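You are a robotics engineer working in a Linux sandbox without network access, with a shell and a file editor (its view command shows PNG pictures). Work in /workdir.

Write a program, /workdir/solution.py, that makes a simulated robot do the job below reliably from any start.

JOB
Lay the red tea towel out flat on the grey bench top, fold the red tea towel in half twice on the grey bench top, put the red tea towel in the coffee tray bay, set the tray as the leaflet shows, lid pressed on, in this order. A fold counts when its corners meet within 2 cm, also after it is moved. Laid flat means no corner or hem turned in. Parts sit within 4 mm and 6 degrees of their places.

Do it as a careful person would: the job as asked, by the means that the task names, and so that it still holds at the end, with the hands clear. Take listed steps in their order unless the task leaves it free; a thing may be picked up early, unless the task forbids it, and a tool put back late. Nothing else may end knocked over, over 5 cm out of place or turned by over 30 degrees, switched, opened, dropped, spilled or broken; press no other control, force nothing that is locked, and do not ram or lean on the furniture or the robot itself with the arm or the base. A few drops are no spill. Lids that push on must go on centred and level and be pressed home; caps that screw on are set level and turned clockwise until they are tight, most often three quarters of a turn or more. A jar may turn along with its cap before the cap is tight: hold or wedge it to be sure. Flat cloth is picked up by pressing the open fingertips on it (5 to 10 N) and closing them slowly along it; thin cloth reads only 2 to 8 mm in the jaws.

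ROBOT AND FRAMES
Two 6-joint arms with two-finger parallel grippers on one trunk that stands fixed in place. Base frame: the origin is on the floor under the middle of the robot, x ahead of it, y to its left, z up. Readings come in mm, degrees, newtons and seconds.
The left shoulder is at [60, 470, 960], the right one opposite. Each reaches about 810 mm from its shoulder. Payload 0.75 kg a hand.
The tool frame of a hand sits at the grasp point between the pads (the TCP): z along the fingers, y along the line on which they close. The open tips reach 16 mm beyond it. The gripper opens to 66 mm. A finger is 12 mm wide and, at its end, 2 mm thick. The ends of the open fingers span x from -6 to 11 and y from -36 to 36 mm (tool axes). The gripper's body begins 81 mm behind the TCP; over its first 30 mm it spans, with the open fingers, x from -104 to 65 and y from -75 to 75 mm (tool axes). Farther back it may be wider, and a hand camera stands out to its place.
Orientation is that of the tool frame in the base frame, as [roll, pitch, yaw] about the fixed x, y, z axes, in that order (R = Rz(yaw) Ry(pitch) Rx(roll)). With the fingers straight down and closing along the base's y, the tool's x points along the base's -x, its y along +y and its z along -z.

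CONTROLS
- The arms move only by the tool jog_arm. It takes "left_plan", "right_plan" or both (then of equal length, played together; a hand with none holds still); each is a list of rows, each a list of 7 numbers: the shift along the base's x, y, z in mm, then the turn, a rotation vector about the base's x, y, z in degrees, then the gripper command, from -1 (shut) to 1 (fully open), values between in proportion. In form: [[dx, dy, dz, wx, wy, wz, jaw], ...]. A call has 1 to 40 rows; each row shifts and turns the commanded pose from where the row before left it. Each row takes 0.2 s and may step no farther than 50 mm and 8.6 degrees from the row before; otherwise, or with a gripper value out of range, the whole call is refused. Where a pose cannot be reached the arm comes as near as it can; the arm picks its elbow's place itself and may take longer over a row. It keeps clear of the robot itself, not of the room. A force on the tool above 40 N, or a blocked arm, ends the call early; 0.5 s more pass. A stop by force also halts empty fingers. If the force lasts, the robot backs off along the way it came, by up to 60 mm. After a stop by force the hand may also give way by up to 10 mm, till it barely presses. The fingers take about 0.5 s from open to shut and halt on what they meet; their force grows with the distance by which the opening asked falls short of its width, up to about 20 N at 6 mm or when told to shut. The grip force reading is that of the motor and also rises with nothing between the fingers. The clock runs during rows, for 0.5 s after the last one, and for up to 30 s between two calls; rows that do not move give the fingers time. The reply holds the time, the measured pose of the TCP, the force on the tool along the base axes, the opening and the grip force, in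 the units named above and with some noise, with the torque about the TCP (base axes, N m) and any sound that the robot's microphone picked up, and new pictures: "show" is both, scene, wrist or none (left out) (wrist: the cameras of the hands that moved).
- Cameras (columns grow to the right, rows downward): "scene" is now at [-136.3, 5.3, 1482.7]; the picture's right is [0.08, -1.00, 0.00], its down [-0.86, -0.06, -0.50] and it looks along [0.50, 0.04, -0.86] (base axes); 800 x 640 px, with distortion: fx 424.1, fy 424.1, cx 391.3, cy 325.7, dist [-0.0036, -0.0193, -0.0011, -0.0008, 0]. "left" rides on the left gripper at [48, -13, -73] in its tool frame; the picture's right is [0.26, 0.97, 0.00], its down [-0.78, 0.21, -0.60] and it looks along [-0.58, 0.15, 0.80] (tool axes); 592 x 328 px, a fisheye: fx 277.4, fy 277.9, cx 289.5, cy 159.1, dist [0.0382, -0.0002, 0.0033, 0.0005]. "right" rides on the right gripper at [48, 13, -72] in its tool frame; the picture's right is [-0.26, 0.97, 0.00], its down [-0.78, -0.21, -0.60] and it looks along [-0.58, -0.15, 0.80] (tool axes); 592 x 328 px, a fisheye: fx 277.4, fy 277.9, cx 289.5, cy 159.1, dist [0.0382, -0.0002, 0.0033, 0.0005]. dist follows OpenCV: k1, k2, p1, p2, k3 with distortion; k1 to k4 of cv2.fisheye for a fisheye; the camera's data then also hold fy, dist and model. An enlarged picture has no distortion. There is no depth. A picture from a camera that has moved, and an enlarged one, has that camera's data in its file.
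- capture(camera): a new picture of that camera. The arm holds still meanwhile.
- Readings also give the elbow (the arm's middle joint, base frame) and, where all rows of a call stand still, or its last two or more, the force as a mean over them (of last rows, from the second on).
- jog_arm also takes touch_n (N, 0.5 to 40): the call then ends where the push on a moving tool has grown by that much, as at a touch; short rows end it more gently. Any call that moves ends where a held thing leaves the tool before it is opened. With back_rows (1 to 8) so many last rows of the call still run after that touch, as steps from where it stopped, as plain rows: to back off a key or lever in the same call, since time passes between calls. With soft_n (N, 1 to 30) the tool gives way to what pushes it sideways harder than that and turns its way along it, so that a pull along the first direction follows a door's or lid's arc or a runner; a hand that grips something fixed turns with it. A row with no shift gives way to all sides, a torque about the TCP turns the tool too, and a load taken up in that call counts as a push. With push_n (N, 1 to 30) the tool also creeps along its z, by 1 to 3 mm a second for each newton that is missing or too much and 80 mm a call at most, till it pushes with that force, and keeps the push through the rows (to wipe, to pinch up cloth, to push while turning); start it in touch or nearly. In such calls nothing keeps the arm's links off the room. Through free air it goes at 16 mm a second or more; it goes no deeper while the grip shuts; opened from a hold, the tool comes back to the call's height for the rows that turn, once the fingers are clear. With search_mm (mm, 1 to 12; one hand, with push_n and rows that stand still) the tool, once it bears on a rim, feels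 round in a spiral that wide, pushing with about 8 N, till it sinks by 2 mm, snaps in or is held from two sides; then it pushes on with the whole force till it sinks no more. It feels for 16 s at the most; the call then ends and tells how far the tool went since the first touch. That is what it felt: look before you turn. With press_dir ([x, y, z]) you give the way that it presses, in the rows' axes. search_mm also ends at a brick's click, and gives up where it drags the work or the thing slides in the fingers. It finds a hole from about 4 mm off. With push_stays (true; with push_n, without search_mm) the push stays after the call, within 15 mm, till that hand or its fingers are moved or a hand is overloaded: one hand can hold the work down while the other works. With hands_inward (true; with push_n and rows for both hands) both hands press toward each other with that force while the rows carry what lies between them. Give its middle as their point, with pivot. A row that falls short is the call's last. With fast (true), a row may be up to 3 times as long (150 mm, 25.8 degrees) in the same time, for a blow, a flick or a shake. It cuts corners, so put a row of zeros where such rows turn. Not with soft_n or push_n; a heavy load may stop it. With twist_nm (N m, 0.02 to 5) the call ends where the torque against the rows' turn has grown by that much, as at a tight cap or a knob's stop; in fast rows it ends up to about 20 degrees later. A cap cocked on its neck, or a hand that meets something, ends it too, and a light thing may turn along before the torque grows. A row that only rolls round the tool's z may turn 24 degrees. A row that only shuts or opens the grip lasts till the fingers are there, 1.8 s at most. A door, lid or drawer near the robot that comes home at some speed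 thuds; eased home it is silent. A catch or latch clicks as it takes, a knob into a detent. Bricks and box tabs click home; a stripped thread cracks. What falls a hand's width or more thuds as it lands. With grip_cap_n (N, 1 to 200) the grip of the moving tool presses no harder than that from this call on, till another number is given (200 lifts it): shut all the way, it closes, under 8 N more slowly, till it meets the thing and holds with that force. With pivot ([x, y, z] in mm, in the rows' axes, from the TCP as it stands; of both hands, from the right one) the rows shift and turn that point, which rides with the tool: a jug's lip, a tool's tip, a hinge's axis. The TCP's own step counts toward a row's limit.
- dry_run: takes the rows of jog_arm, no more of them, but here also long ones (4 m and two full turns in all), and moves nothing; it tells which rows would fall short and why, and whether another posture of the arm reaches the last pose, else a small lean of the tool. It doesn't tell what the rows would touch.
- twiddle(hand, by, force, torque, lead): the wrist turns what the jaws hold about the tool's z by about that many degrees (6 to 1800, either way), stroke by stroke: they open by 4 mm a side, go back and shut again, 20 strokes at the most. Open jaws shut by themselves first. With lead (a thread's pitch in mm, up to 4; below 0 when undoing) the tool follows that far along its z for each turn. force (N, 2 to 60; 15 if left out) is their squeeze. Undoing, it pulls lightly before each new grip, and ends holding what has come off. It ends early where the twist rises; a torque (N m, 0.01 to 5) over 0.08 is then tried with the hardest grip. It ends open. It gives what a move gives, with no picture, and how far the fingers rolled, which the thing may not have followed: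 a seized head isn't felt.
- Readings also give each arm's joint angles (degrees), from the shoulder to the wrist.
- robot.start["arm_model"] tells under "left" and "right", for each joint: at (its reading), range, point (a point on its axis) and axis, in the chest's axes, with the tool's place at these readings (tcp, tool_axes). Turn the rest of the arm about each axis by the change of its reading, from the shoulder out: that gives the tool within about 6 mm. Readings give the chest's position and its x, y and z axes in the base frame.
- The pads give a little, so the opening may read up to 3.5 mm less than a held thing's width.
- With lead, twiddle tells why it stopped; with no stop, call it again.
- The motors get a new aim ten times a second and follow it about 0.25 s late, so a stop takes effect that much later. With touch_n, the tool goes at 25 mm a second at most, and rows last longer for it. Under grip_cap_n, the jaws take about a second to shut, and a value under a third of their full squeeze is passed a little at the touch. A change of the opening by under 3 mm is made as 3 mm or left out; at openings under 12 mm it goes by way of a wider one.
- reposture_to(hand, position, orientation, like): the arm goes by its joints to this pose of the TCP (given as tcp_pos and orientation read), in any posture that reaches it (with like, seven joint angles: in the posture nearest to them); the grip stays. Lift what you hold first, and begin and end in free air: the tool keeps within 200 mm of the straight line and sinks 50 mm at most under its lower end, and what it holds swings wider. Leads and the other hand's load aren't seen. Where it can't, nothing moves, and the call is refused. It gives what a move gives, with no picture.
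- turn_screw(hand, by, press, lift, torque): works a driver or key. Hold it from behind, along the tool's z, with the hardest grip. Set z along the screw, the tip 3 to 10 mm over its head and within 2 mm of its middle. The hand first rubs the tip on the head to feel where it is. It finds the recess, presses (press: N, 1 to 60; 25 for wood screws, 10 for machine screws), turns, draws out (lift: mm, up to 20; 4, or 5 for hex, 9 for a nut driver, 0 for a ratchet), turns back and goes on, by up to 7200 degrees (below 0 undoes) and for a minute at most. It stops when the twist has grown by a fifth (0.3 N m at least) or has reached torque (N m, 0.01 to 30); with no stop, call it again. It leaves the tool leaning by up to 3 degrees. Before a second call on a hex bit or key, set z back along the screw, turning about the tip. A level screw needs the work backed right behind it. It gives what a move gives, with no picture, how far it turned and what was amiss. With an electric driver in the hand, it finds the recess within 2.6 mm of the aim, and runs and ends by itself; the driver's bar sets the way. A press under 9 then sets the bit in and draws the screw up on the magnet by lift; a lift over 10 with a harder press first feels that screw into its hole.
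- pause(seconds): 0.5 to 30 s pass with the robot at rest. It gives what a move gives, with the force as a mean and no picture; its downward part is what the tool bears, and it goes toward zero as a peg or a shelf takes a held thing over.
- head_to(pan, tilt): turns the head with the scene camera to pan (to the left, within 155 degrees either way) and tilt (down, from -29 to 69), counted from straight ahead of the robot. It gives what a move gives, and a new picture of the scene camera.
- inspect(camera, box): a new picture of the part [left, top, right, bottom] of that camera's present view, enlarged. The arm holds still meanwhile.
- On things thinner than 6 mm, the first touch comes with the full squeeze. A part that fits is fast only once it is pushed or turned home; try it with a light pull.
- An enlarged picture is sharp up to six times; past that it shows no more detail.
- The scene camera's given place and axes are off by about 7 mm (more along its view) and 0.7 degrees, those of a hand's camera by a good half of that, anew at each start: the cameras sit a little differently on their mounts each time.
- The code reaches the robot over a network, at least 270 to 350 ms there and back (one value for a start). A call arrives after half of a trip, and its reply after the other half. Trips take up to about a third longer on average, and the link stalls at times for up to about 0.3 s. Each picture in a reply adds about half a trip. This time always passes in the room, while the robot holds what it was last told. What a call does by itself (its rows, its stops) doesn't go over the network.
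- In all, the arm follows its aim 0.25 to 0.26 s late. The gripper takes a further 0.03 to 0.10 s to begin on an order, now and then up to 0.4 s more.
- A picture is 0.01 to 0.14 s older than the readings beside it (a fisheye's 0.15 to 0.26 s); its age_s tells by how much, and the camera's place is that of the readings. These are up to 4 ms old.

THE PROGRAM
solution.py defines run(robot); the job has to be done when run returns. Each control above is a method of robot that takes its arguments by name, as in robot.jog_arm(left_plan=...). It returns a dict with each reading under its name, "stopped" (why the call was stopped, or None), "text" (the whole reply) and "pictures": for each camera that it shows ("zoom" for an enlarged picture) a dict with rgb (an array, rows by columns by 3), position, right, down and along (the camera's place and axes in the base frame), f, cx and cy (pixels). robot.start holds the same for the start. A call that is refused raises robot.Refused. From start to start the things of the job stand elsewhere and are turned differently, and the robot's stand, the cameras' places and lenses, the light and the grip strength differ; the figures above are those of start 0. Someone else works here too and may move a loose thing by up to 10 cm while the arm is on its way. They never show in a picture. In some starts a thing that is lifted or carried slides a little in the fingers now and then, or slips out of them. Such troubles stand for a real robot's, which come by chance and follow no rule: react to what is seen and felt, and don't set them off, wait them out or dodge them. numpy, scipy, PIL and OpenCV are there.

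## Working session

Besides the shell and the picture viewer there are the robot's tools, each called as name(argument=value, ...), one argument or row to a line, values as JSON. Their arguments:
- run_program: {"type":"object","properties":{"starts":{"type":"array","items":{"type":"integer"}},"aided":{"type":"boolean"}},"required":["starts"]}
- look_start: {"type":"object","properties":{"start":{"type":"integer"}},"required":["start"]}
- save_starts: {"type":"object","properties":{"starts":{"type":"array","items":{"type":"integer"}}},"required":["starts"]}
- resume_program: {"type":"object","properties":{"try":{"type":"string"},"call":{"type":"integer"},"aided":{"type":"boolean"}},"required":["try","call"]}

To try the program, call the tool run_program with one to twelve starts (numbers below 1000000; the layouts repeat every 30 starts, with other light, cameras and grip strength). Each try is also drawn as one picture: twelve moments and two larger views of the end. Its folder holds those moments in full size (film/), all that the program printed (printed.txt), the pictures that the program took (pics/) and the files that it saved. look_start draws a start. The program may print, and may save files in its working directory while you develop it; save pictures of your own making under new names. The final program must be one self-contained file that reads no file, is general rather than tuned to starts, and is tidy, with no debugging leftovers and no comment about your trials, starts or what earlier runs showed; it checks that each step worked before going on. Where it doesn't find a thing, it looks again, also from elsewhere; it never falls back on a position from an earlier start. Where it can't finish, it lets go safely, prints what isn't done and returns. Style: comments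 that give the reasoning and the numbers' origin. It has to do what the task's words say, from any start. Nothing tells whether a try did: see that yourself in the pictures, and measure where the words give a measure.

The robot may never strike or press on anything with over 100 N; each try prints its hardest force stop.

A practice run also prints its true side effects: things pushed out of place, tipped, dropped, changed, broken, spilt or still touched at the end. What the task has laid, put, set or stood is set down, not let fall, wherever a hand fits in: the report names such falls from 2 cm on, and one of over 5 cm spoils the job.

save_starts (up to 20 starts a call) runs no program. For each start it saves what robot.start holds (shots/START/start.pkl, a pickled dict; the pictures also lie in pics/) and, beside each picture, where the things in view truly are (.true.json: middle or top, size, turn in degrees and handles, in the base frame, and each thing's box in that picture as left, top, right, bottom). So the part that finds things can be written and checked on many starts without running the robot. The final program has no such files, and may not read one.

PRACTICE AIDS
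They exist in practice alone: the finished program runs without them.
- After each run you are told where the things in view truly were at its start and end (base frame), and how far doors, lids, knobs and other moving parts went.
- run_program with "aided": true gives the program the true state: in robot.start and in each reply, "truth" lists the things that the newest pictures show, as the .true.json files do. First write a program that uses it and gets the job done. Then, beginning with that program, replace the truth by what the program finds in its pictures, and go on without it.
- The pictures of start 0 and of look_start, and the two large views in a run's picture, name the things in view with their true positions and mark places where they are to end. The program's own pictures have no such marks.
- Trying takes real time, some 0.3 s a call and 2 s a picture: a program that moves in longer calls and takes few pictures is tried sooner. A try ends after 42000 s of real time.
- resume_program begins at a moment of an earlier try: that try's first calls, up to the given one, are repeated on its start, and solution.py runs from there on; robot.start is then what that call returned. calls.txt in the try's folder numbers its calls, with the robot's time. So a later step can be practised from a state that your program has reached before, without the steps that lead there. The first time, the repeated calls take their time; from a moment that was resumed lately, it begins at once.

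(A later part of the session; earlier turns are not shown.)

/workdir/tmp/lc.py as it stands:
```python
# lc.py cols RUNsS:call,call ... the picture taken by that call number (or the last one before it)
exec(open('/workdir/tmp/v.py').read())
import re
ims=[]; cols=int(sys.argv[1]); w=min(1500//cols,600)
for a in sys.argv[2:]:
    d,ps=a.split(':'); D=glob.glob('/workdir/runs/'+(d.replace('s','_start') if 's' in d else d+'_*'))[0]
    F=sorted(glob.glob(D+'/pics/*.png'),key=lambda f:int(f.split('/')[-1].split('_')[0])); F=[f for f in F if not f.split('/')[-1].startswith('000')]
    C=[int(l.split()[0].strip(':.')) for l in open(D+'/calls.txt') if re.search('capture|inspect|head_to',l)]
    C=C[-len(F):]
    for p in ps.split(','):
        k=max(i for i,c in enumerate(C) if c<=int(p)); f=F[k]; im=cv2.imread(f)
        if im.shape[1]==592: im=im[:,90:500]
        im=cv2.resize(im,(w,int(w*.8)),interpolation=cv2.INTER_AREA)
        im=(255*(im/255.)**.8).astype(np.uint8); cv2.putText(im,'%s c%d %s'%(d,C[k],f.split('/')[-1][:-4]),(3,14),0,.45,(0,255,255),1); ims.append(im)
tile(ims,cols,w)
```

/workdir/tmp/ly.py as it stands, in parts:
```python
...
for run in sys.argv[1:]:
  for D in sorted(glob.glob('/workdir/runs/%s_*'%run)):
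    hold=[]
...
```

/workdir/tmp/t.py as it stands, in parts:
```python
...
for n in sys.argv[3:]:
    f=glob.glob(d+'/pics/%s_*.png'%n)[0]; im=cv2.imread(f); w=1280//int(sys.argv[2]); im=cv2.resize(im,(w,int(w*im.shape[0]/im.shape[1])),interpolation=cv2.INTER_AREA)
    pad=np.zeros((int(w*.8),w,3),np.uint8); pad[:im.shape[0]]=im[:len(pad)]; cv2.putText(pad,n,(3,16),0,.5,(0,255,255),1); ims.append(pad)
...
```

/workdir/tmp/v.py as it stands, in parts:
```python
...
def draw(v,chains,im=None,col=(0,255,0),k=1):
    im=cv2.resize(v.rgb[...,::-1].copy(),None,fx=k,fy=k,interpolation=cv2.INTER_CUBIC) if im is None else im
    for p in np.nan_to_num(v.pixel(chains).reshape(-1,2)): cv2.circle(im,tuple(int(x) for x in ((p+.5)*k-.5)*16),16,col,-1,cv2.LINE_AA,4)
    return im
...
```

```bash
cd /workdir && for d in runs/167_* runs/168_*; do awk -v n=${d##*/} '/HELD 2/{h=1} h&&/HOLD r/{a=$0;h=0} / UV /&&!/FOLD2|SHOVED|BAY/{u=$0} /FOLD2/{print n; print a; print u; print $0}' $d/log.txt; done | sed -E 's/ +/ /g; s/HOLD r a[0-9]+ d[0-9]+//; s/top [0-9]+//; s/t=[0-9]+//' | paste - - - - | cut -c1-230
```

```text
167_start12	  w 2.5 f 33 (-10 -1 35) (-5 3 45)	309 UV (0 0 1) (-49 15 50) (-49 16 60) (-11 0 6)  MAX 78	315 FOLD2  UV (0 0 1) (-5 14 6) (11 17 1) (-11 -1 4)  MAX 28
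167_start14	  w 2.4 f 33 (-14 1 24) (-2 2 29)	293 UV (-46 10 39) (0 0 1) (-4 3 3) (-48 19 49)  MAX 71	299 FOLD2  UV (-13 10 6) (0 0 1) (-4 3 3) (1 16 6)  MAX 17
167_start15	  w 2.6 f 27 (-2 1 24) (6 -0 25)	305 UV (-37 22 45) (5 7 7) (0 0 1) (-41 28 49)  MAX 69	311 FOLD2  UV (5 17 4) (5 7 4) (0 0 1) (6 21 6)  MAX 23
167_start16	  w 2.3 f 31 (2 -2 23) (4 0 30)	477 UV (0 0 2) (-50 24 44) (-52 24 51) (-10 7 12)  MAX 75	483 FOLD2  UV (0 0 2) (9 25 6) (22 20 4) (-9 7 12)  MAX 35
167_start3	  w 2.5 f 29 (0 -2 32) (-3 -3 31)	284 UV (-32 9 51) (4 -7 3) (0 0 1) (-37 4 52)  MAX 64	290 FOLD2  UV (21 9 2) (4 -7 3) (0 0 1) (17 0 6)  MAX 24
167_start4	  w 2.2 f 33 (-3 -2 25) (-4 2 36)	280 UV (0 0 7) (-40 22 42) (-41 17 52) (-1 0 8)  MAX 63	286 FOLD2  UV (-22 -14 4) (-13 4 7) (0 0 1) (-23 -15 6)  MAX 28
167_start4	  w 3.5 f 4 (-1 -2 34) (-22 -11 5)	591 UV (-44 21 47) (1 1 6) (0 0 1) (-42 13 16)  MAX 67	597 FOLD2  UV (20 23 4) (1 1 5) (0 0 1) (1 15 22)  MAX 31
167_start5	  w 2.3 f 33 (3 -1 23) (4 2 28)	393 UV (0 0 1) (-42 23 44) (-42 22 51) (-8 3 14)  MAX 69	399 FOLD2  UV (0 0 1) (3 21 5) (17 24 3) (-9 3 14)  MAX 35
167_start5	  w 2.3 f 33 (1 -3 29) (14 1 30)	751 UV (-42 10 50) (0 0 2) (-6 -0 10) (-40 20 57)  MAX 71	757 FOLD2  UV (6 4 5) (0 0 2) (-5 -1 4) (20 14 4)  MAX 29
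167_start6	  w 2.5 f 30 (-5 -0 31) (-2 3 42)	439 UV (0 0 1) (-49 14 50) (-48 10 62) (-3 -0 3)  MAX 78	445 FOLD2  UV (0 0 1) (-7 13 9) (9 11 3) (-2 -1 2)  MAX 17
167_start7	  w 2.5 f 25 (-12 3 29) (3 5 35)	568 UV (0 0 3) (-41 9 44) (-39 17 54) (-8 -1 8)  MAX 66	574 FOLD2  UV (-11 -20 2) (-16 -10 6) (0 0 1) (-20 -22 8)  MAX 30
167_start9	  w 2.5 f 28 (1 6 34) (-9 3 33)	295 UV (-1 1 11) (-45 19 55) (-47 11 48) (0 0 2)  MAX 72	301 FOLD2  UV (-2 2 11) (14 23 3) (1 18 6) (0 0 2)  MAX 27
168_start19	  w 2.5 f 27 (-11 1 31) (-0 5 37)	354 UV (0 0 2) (-56 -9 47) (-54 -6 55) (-5 -3 5)  MAX 76	360 FOLD2  UV (0 0 1) (-12 -4 7) (1 -3 2) (-5 -2 2)  MAX 14
168_start20	  w 2.6 f 32 (10 1 26) (0 5 35)	413 UV (0 0 1) (-66 5 50) (-64 -9 53) (-2 -9 1)  MAX 83	419 FOLD2  UV (0 0 1) (-15 10 11) (-7 -2 7) (-3 -9 1)  MAX 25
168_start21	  w 2.3 f 33 (5 -2 30) (-7 -2 29)	345 UV (-2 5 6) (-57 1 51) (-54 -10 45) (0 0 1)  MAX 76	351 FOLD2  UV (-2 5 3) (11 4 5) (-4 -7 6) (0 0 1)  MAX 18
168_start22	  w 2.4 f 33 (-2 -3 22) (3 0 25)	269 UV (0 0 4) (-55 -11 42) (-56 -6 47) (-3 1 5)  MAX 70	275 FOLD2  UV (0 0 1) (-8 -6 7) (9 -3 2) (-3 1 3)  MAX 18
168_start23	  w 2.5 f 30 (7 0 34) (13 4 34)	427 UV (0 0 1) (-52 6 58) (-51 11 61) (-2 2 3)  MAX 79	433 FOLD2  UV (0 0 1) (-1 11 7) (7 6 3) (-2 1 3)  MAX 12
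168_start24	  w 2.7 f 33 (-6 0 18) (-4 -1 23)	412 UV (-46 -6 39) (1 8 3) (0 0 1) (-49 -7 42)  MAX 65	418 FOLD2  UV (-3 -8 2) (0 9 2) (0 0 1) (-68 -0 19)  MAX 71
168_start25	  w 2.5 f 33 (-12 1 33) (-11 4 37)	277 UV (0 0 1) (-58 -7 47) (-57 -6 52) (0 -6 3)  MAX 77	283 FOLD2  UV (0 0 1) (-9 -4 6) (3 -10 4) (0 -6 3)  MAX 14
```

```bash
cd /workdir && grep -H "scoop a" runs/168_*/log.txt | cut -c1-80; sed -n 238,262p runs/168_start22/calls.txt | tr '\n' ';'; cat > tmp/lf.py <<'E'
# lf.py cols RUNsS:call,... full hand pictures
exec(open('/workdir/tmp/lc.py').read().replace("if im.shape[1]==592: im=im[:,90:500]","pass").replace("int(w*.8)","int(w*im.shape[0]/im.shape[1])").replace("min(1500//cols,600)","1500//cols").replace("INTER_AREA","INTER_CUBIC"))
E
cat tmp/v.py
```

```text
runs/168_start19/log.txt:334    scoop a14 w 2.5 f 27
runs/168_start20/log.txt:393    scoop a14 w 2.6 f 32
runs/168_start21/log.txt:325    scoop a14 w 2.3 f 33
runs/168_start22/log.txt:249    scoop a14 w 2.5 f 32
runs/168_start23/log.txt:407    scoop a14 w 2.5 f 30
runs/168_start24/log.txt:392    scoop a14 w 2.7 f 34
runs/168_start25/log.txt:257    scoop a14 w 2.5 f 34
238 484.2 s jog_arm;239 484.5 s capture;240 490.6 s jog_arm;241 490.9 s capture;242 491.5 s capture;243 493.2 s jog_arm;244 495.6 s jog_arm;245 496.0 s capture;246 500.9 s jog_arm;247 502.9 s jog_arm;248 507.6 s jog_arm;249 510.4 s jog_arm;250 515.1 s jog_arm;251 515.5 s capture;252 522.1 s jog_arm;253 522.5 s inspect;254 526.4 s jog_arm;255 528.5 s jog_arm;256 528.8 s capture;257 529.4 s capture;258 531.7 s jog_arm;259 533.1 s jog_arm;260 533.5 s capture;261 534.0 s capture;262 535.9 s jog_arm;import json,glob,pickle,time,sys
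src=''.join(open('/workdir/dev/'+f).read()+'\n' for f in ('core.py','fit.py','things.py','see.py')); L=print
exec(src); np.set_printoptions(precision=1,suppress=True,linewidth=170)
def load(f):
    j=json.load(open(f[:-4]+'.json')); j['rgb']=cv2.imread(f)[...,::-1]; return View(j)
def draw(v,chains,im=None,col=(0,255,0),k=1):
    im=cv2.resize(v.rgb[...,::-1].copy(),None,fx=k,fy=k,interpolation=cv2.INTER_CUBIC) if im is None else im
    for p in np.nan_to_num(v.pixel(chains).reshape(-1,2)): cv2.circle(im,tuple(int(x) for x in ((p+.5)*k-.5)*16),16,col,-1,cv2.LINE_AA,4)
    return im
def tile(ims,cols,w,out='/workdir/tmp/m.png'):
    ims=[cv2.resize(i,(w,int(w*i.shape[0]/i.shape[1])),interpolation=cv2.INTER_AREA) for i in ims]; rows=[]
    for i in range(0,len(ims),cols):
        r=ims[i:i+cols]; h=max(x.shape[0] for x in r); r=[np.pad(x,((0,h-x.shape[0]),(0,0),(0,0))) for x in r]; r+=[np.zeros((h,w,3),np.uint8)]*(cols-len(r)); rows.append(np.hstack(r))
    cv2.imwrite(out,np.vstack(rows))
SH={'espresso cup':CUP,'sugar pot':POT,'milk flask':FLASK,'sugar pot lid':LID}
```

```bash
cd /workdir && python3 tmp/lf.py 3 168s22:242,245 168s19:327,330 168s21:318,321 168s24:385,388 168s20:386 && echo ok
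```

```text
ok
```

View /workdir/tmp/m.png

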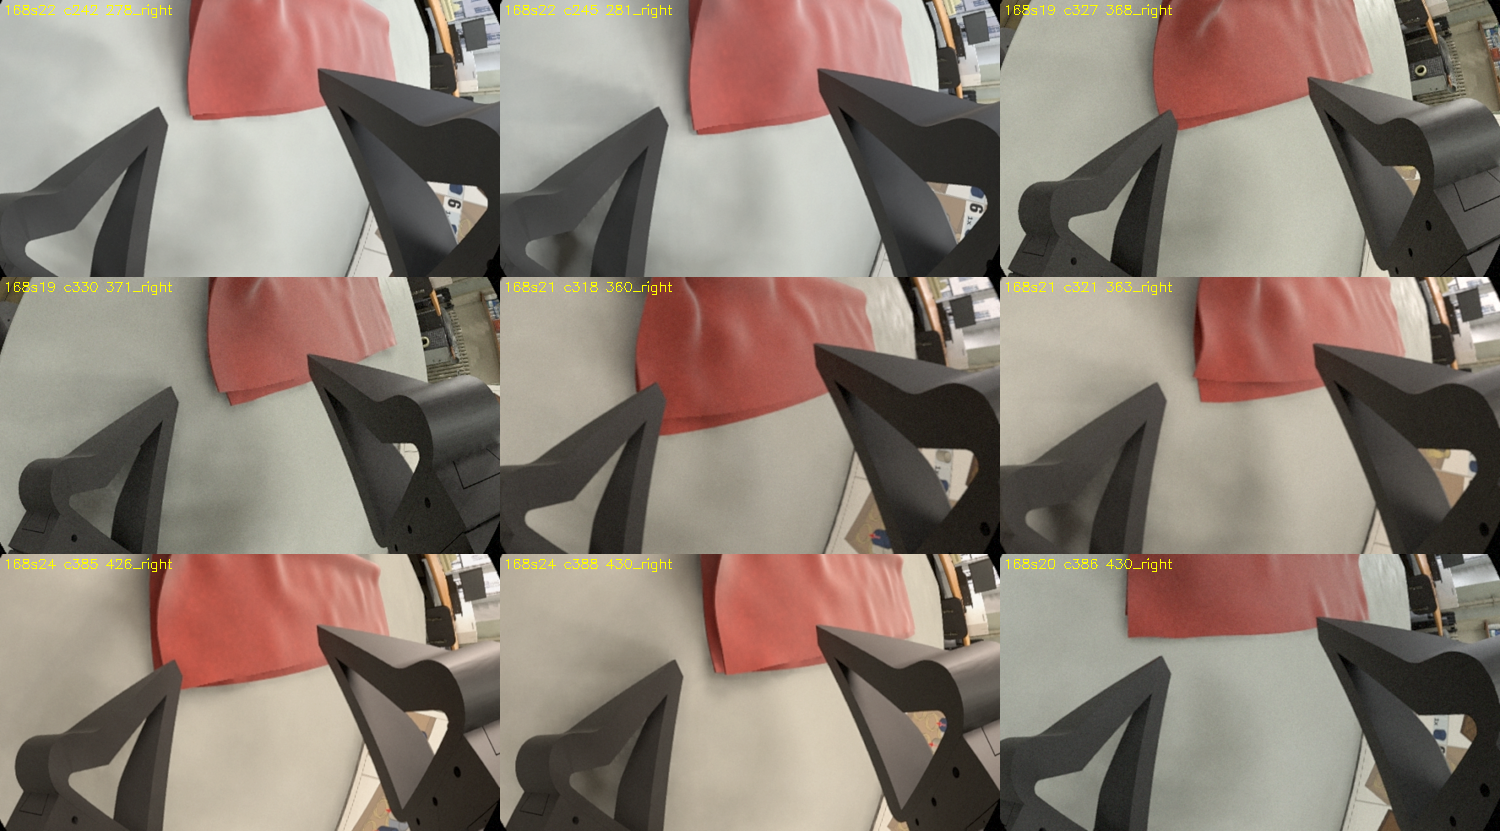

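```bash
cd /workdir && cat > tmp/mc.py <<'E'
import numpy as np
r=np.random.default_rng(0); n=200000
def N(m,s): return np.array(m)+r.standard_t(6,(n,2))*np.array(s)/1.22
def run(ml,mr,mt,tag):
    A=N(ml,(6.2,5)); S=N(mr,(6.5,6)); B=S*(1,-1)+N((-10,2.5),(4.5,4.5)); T=N(mt,(5.5,5.5))
    P=np.stack([-A/2,A/2,T-B/2,T+B/2],1); P+=r.normal(0,1.5,P.shape); z=np.array([0,2,3,5.5])
    D=np.sqrt(((P[:,:,None]-P[:,None])**2).sum(-1)+(z[:,None]-z)**2).max((1,2))
    s1=np.maximum(np.hypot(*A.T),np.hypot(*S.T)); ok=(D<=20)&(s1<=20)
    Q=P*(-1,1)  # inward
    top=Q[:,3]-Q.min(1)
    vis=np.stack([~np.any([(Q[:,j]<Q[:,i]).all(1) for j in range(i+1,4)] or [np.zeros(n,bool)],0) for i in range(4)],1)
    DD=np.sqrt(((P[:,:,None]-P[:,None])**2).sum(-1))*vis[:,:,None]*vis[:,None]; seen=DD.max((1,2))+r.normal(0,1.5,n)
    print(tag,'ok %.2f strip ok %.2f'%(ok.mean(),(s1<20).mean()))
    for sl in (15,18):
      for lim in (13,15,17):
        a=(seen<lim)&(s1+r.normal(0,2.5,n)<sl); b=(D+r.normal(0,2,n)<lim+1)&(s1+r.normal(0,2.5,n)<sl)
        print('   strip',sl,'lim',lim,'visible only: accept %.2f false %.3f'%(a.mean(),1-ok[a].mean()),' all known: %.2f %.3f'%(b.mean(),1-ok[b].mean()))
run((-2.6,1.7),(-2.8,4),(-1,0),'now')
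run((1,1.7),(7,3),(0,0),'unbiased')
run((1,1.7),(7,3),(-3,2),'short')
run((-1,2),(5,2),(-3,3),'short2')
E
python3 tmp/mc.py
```

```text
now ok 0.62 strip ok 0.96
   strip 15 lim 13 visible only: accept 0.23 false 0.027  all known: 0.22 0.000
   strip 15 lim 15 visible only: accept 0.34 false 0.030  all known: 0.33 0.002
   strip 15 lim 17 visible only: accept 0.45 false 0.035  all known: 0.45 0.016
   strip 18 lim 13 visible only: accept 0.25 false 0.032  all known: 0.23 0.000
   strip 18 lim 15 visible only: accept 0.36 false 0.033  all known: 0.35 0.003
   strip 18 lim 17 visible only: accept 0.48 false 0.039  all known: 0.48 0.019
unbiased ok 0.81 strip ok 0.94
   strip 15 lim 13 visible only: accept 0.44 false 0.026  all known: 0.39 0.000
   strip 15 lim 15 visible only: accept 0.54 false 0.027  all known: 0.50 0.001
   strip 15 lim 17 visible only: accept 0.61 false 0.029  all known: 0.59 0.006
   strip 18 lim 13 visible only: accept 0.51 false 0.033  all known: 0.43 0.002
   strip 18 lim 15 visible only: accept 0.62 false 0.033  all known: 0.56 0.003
   strip 18 lim 17 visible only: accept 0.70 false 0.036  all known: 0.67 0.009
short ok 0.78 strip ok 0.94
   strip 15 lim 13 visible only: accept 0.37 false 0.016  all known: 0.35 0.000
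   strip 15 lim 15 visible only: accept 0.48 false 0.017  all known: 0.46 0.001
   strip 15 lim 17 visible only: accept 0.57 false 0.019  all known: 0.56 0.007
   strip 18 lim 13 visible only: accept 0.43 false 0.024  all known: 0.39 0.002
   strip 18 lim 15 visible only: accept 0.55 false 0.024  all known: 0.52 0.003
   strip 18 lim 17 visible only: accept 0.65 false 0.027  all known: 0.64 0.010
short2 ok 0.76 strip ok 0.95
   strip 15 lim 13 visible only: accept 0.34 false 0.013  all known: 0.33 0.000
   strip 15 lim 15 visible only: accept 0.46 false 0.014  all known: 0.45 0.001
   strip 15 lim 17 visible only: accept 0.56 false 0.017  all known: 0.56 0.009
   strip 18 lim 13 visible only: accept 0.38 false 0.019  all known: 0.36 0.001
   strip 18 lim 15 visible only: accept 0.51 false 0.019  all known: 0.49 0.002
   strip 18 lim 17 visible only: accept 0.62 false 0.022  all known: 0.62 0.011
```

```bash
cd /workdir && sed -n 370,400p runs/168_start17/calls.txt | grep -v jog | tr '\n' ';'; python3 tmp/lf.py 4 168s17:376,379,384,390,393,398,404,412 168s17:548,551,556,562 168s17:291,294,299,305 && echo ok; grep -E "DRAGGED|site|HOLD l a0" runs/168_start17/log.txt
```

```text
371 683.3 s capture;374 692.4 s capture;375 692.9 s capture;378 697.8 s capture;383 706.2 s capture;388 714.3 s capture;389 714.8 s capture;392 719.5 s capture;397 728.1 s capture;ok
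site [436.4 -58.3  -0. ] [ 658.6 -142.1   -0.4] 0.5 edge 216 aside 545 near 297 middle 14
     HOLD l a0 d47 w 4.1 f 33 (-19 -9 8)
     HOLD l a0 d47 w 7.7 f 20 (26 34 -24)
274 DRAGGED t=489 593,231,3 596,-153,23 371,-170,1 373,220,4 top 23 open 0.86
     HOLD l a0 d47 w 3.6 f 7
356 DRAGGED t=647 372,220,1 366,-172,7 590,-181,8 594,209,16 top 16 open 0.88
     HOLD l a0 d47 w 2.7 f 15
529 DRAGGED t=987 611,-177,1 654,201,9 373,225,1 370,-169,1 top 27 open 0.87
     HOLD l a0 d47 w 2.9 f 4
759 DRAGGED t=1395 371,-174,1 378,202,1 589,218,7 561,-160,8 top 23 open 0.80
     HOLD l a0 d47 w 9.9 f 30
```

View /workdir/tmp/m.png

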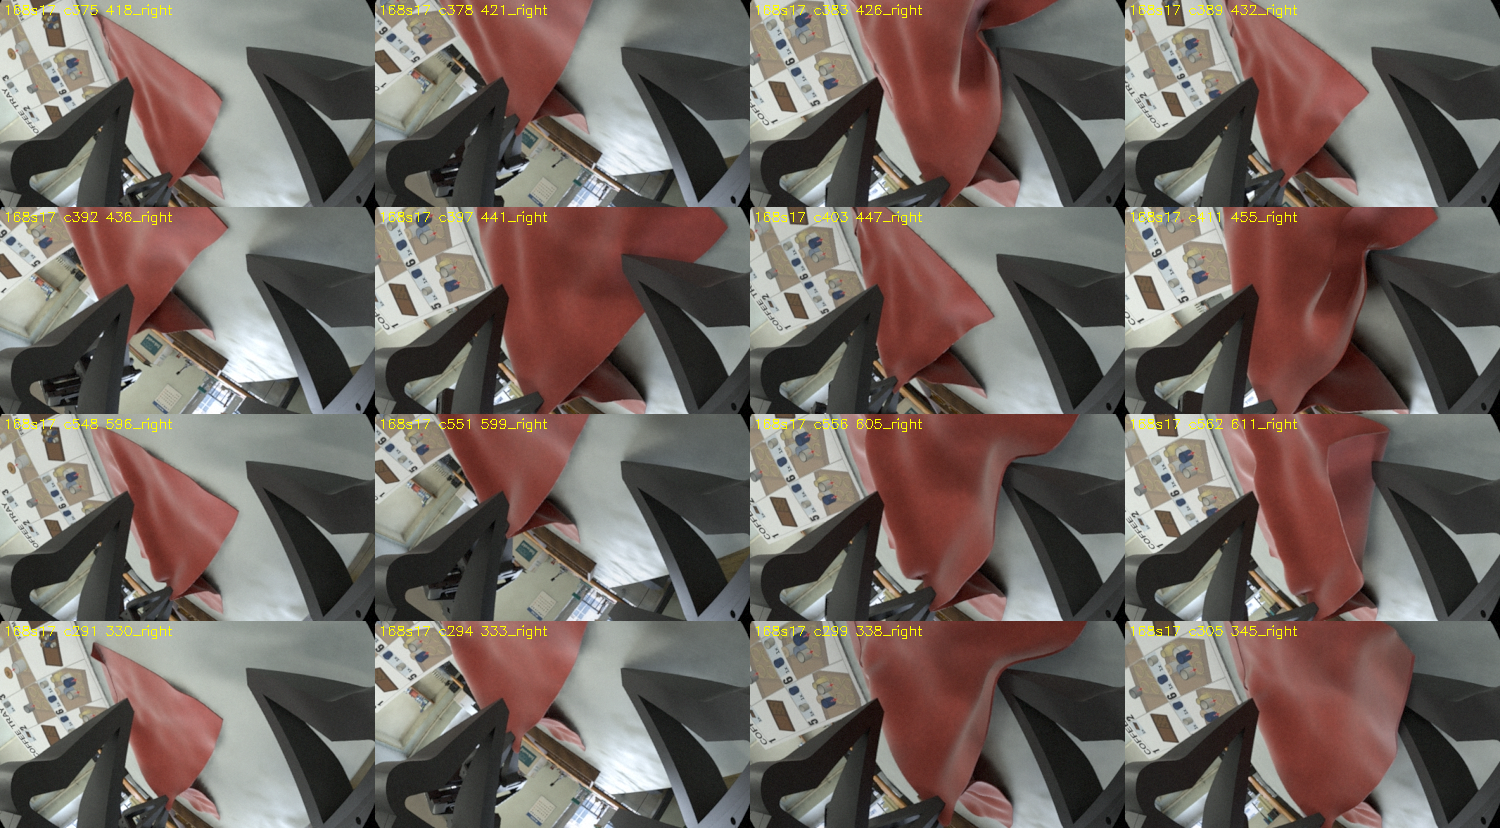

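```bash
cd /workdir && for d in runs/167_* runs/168_*; do awk -v n=${d##*/} '/trace r/{t=$0; sub(/.*trace r/,"",t); sub(/end.*: /,"",t); sub(/ [0-9]+,[0-9]+ [0-9]+,.*/,"",t)} /HELD 1/{h=1} h&&/aim/{print n,t,$0; h=0}' $d/log.txt; done | sed -E 's/ +/ /g' | cut -c1-130
```

```text
167_start12 [-26. 24.9] floor 740 entry 104 off -4 aim [ -2.8 -10.8] [ 5.7 -4.4]
167_start12 [-23.6 23.4] floor 740 entry 108 off -4 aim [ 3.8 -10.1] [ 3. -2.1]
167_start13 [-21.2 12.7] floor 748 entry 117 off -4 aim [-5.1 -2.8] [-26.2 -4.1]
167_start14 [-15. 11.] floor 744 entry 119 off -4 aim [-9.1 -1.7] [-4.1 -3.9]
167_start15 [ -4.2 -22. ] floor 744 entry 150 off 0 aim [-5. 11.] [-5. -6.]
167_start15 [-2. -0.] floor 744 entry 133 off 0 aim [-3. -0.1] [ -8.8 -14.2]
167_start16 [-11. -0.9] floor 743 entry 127 off -1 aim [-13. 9.] [-11. -3.]
167_start3 [1.1 5. ] floor 742 entry 126 off 10 aim [ 3. 15.] [12. 16.]
167_start4 [-30. 5.7] floor 740 entry 126 off -4 aim [-11.1 -2.6] [-14. -0.5]
167_start4 [-35.9 -6.5] floor 740 entry 135 off -4 aim [-10. -2.2] [-14. -2.2]
167_start5 [-15.1 -17.9] floor 742 entry 148 off 9 aim [15. -3.] [-6. -5.]
167_start5 [-14. -14.] floor 742 entry 144 off 12 aim [ 3. -6.] [-4. -7.]
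167_start6 [-9. 8.] floor 746 entry 120 off -4 aim [ 7.8 11.1] [6.9 5.1]
167_start6 [0.9 9. ] floor 746 entry 119 off -2 aim [5.9 2.3] [ 5.6 -11.7]
167_start7 [-7.6 23.1] floor 750 entry 108 off -4 aim [-0.1 2. ] [-4.2 5.9]
167_start9 [17. 9.9] floor 748 entry 121 off -4 aim [ 1. -3.] [ -6. -18.]
167_start9 [-15.8 18.2] floor 748 entry 111 off -4 aim [1. 3.] [ -6. -12.]
168_start19 [-23.8 38.1] floor 740 entry 113 off 2 aim [ 3. -2.1] [ 6. -1.1]
168_start19 [-17.8 39.1] floor 739 entry 112 off 2 aim [ 7.1 -3.8] [8. 1.3]
168_start20 [ 2.3 45. ] floor 746 entry 105 off -4 aim [6.9 5.1] [ -8.8 -12.2]
168_start21 [-15. 4.] floor 740 entry 146 off 4 aim [ 4.4 -12.2] [ 8.3 -13.5]
168_start22 [-16.9 19. ] floor 742 entry 130 off 10 aim [-2.1 -7. ] [6.1 7.9]
168_start23 [-6.9 33. ] floor 747 entry 117 off -4 aim [-7.9 2.3] [ -7.5 -14.7]
168_start24 [-22.9 -6.4] floor 746 entry 156 off -4 aim [-10.1 -6.8] [-28.1 -6.5]
168_start25 [20.4 44.8] floor 744 entry 105 off -4 aim [2.1 6. ] [9.1 7.8]
168_start26 [-11.5 35.8] floor 743 entry 113 off -4 aim [-0. -1.] [ -0.2 -11. ]
168_start27 [-15. -4.9] floor 742 entry 153 off 19 aim [ -2.2 -10. ] [-6.2 -8.9]
168_start28 [-23. 11.] floor 742 entry 137 off 0 aim [-11.3 -8.6] [-16.4 -11.4]
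168_start28 [-22. 9.1] floor 743 entry 141 off -4 aim [-12. -4.] [-13. -6.]
```

```bash
cd /workdir && cat > tmp/tq.py <<'E'
import sys,re,glob,subprocess
args=[]
for a in sys.argv[1:]:
    d,n=a.split(':'); D='/workdir/runs/'+d.replace('s','_start'); l=[l for l in open(D+'/log.txt') if l.startswith(n+' ') and 'trace' in l][0]; k=len(re.findall(r'\d+,\d+',l)); f=int(n)-2*k+(1 if float(l.split()[-1])<30 else 2)
    args.append('%s:%d,%d,%d,%d'%(d,f-8,f-5,f,int(n)))
subprocess.run(['python3','tmp/lf.py','4',*args])
E
python3 tmp/tq.py 168s27:657 168s24:214 168s28:370 168s19:242 168s20:207 168s26:772 && echo ok
```

```text
ok
```

View /workdir/tmp/m.png

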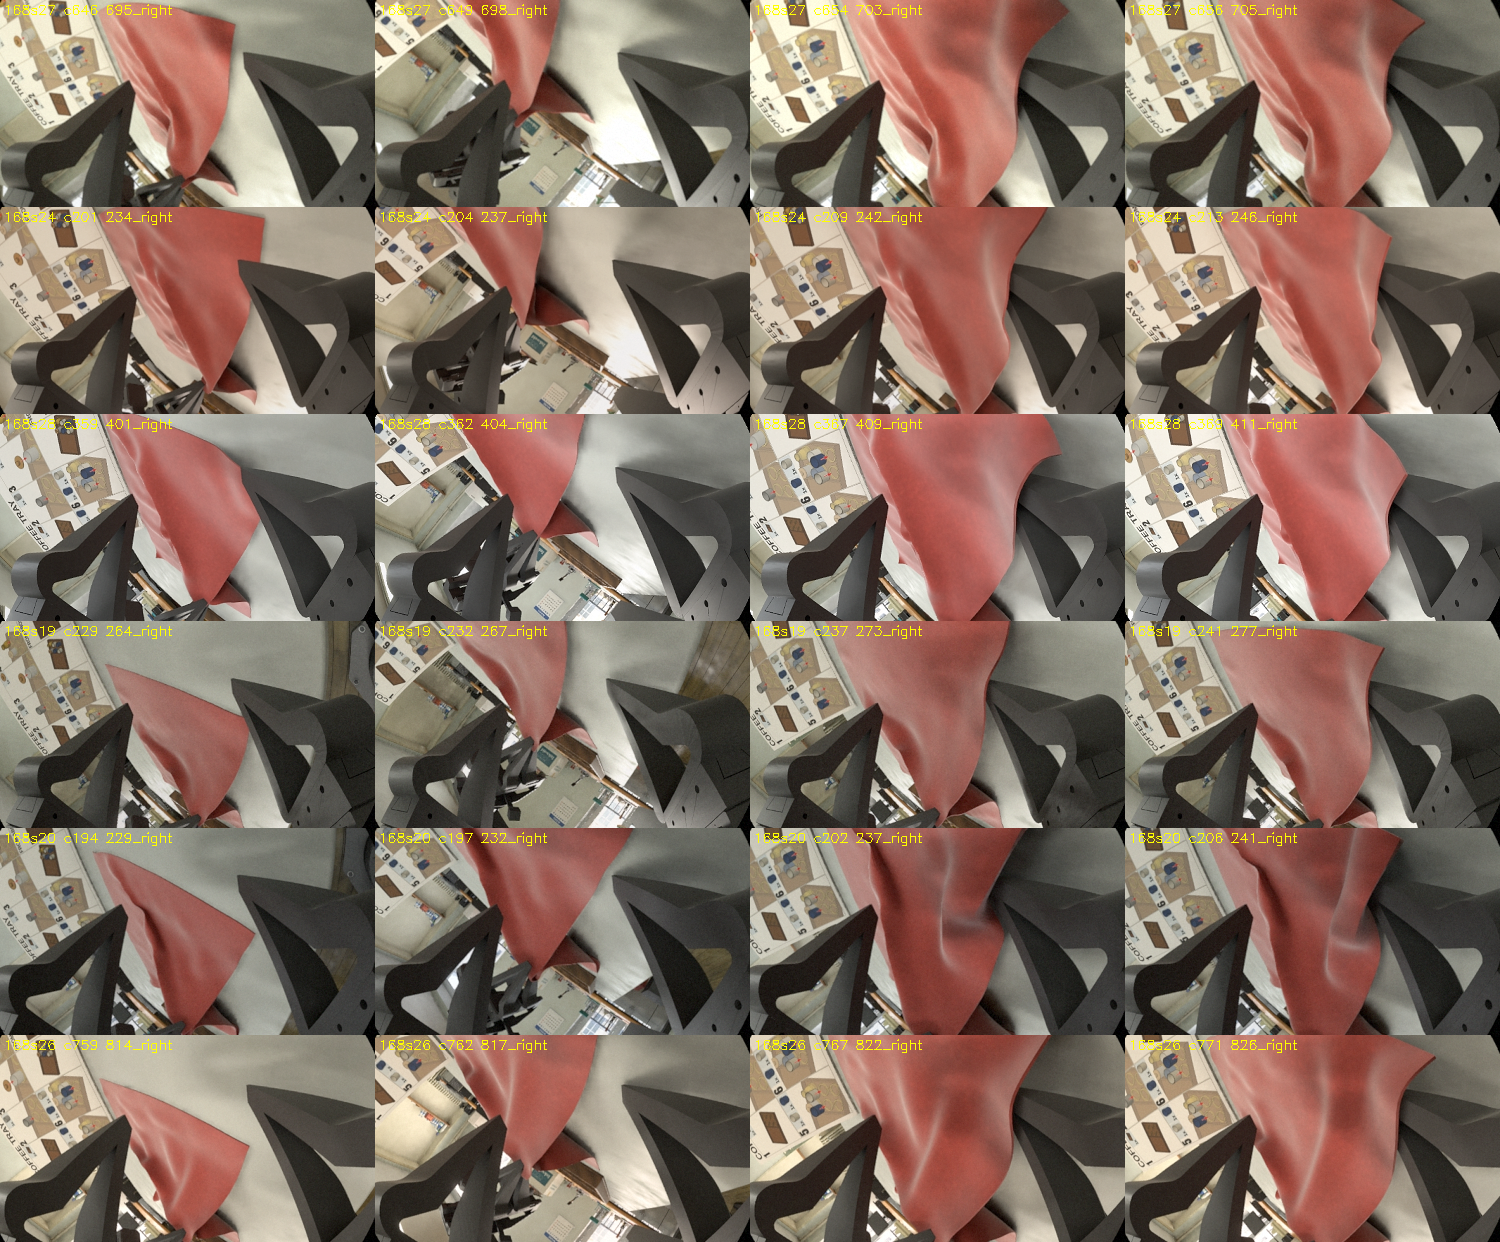

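```bash
cd /workdir && python3 tmp/tq.py 168s18:635 168s18:655 168s18:904 168s21:572 168s21:596 168s23:319 && echo ok
```

```text
ok
```

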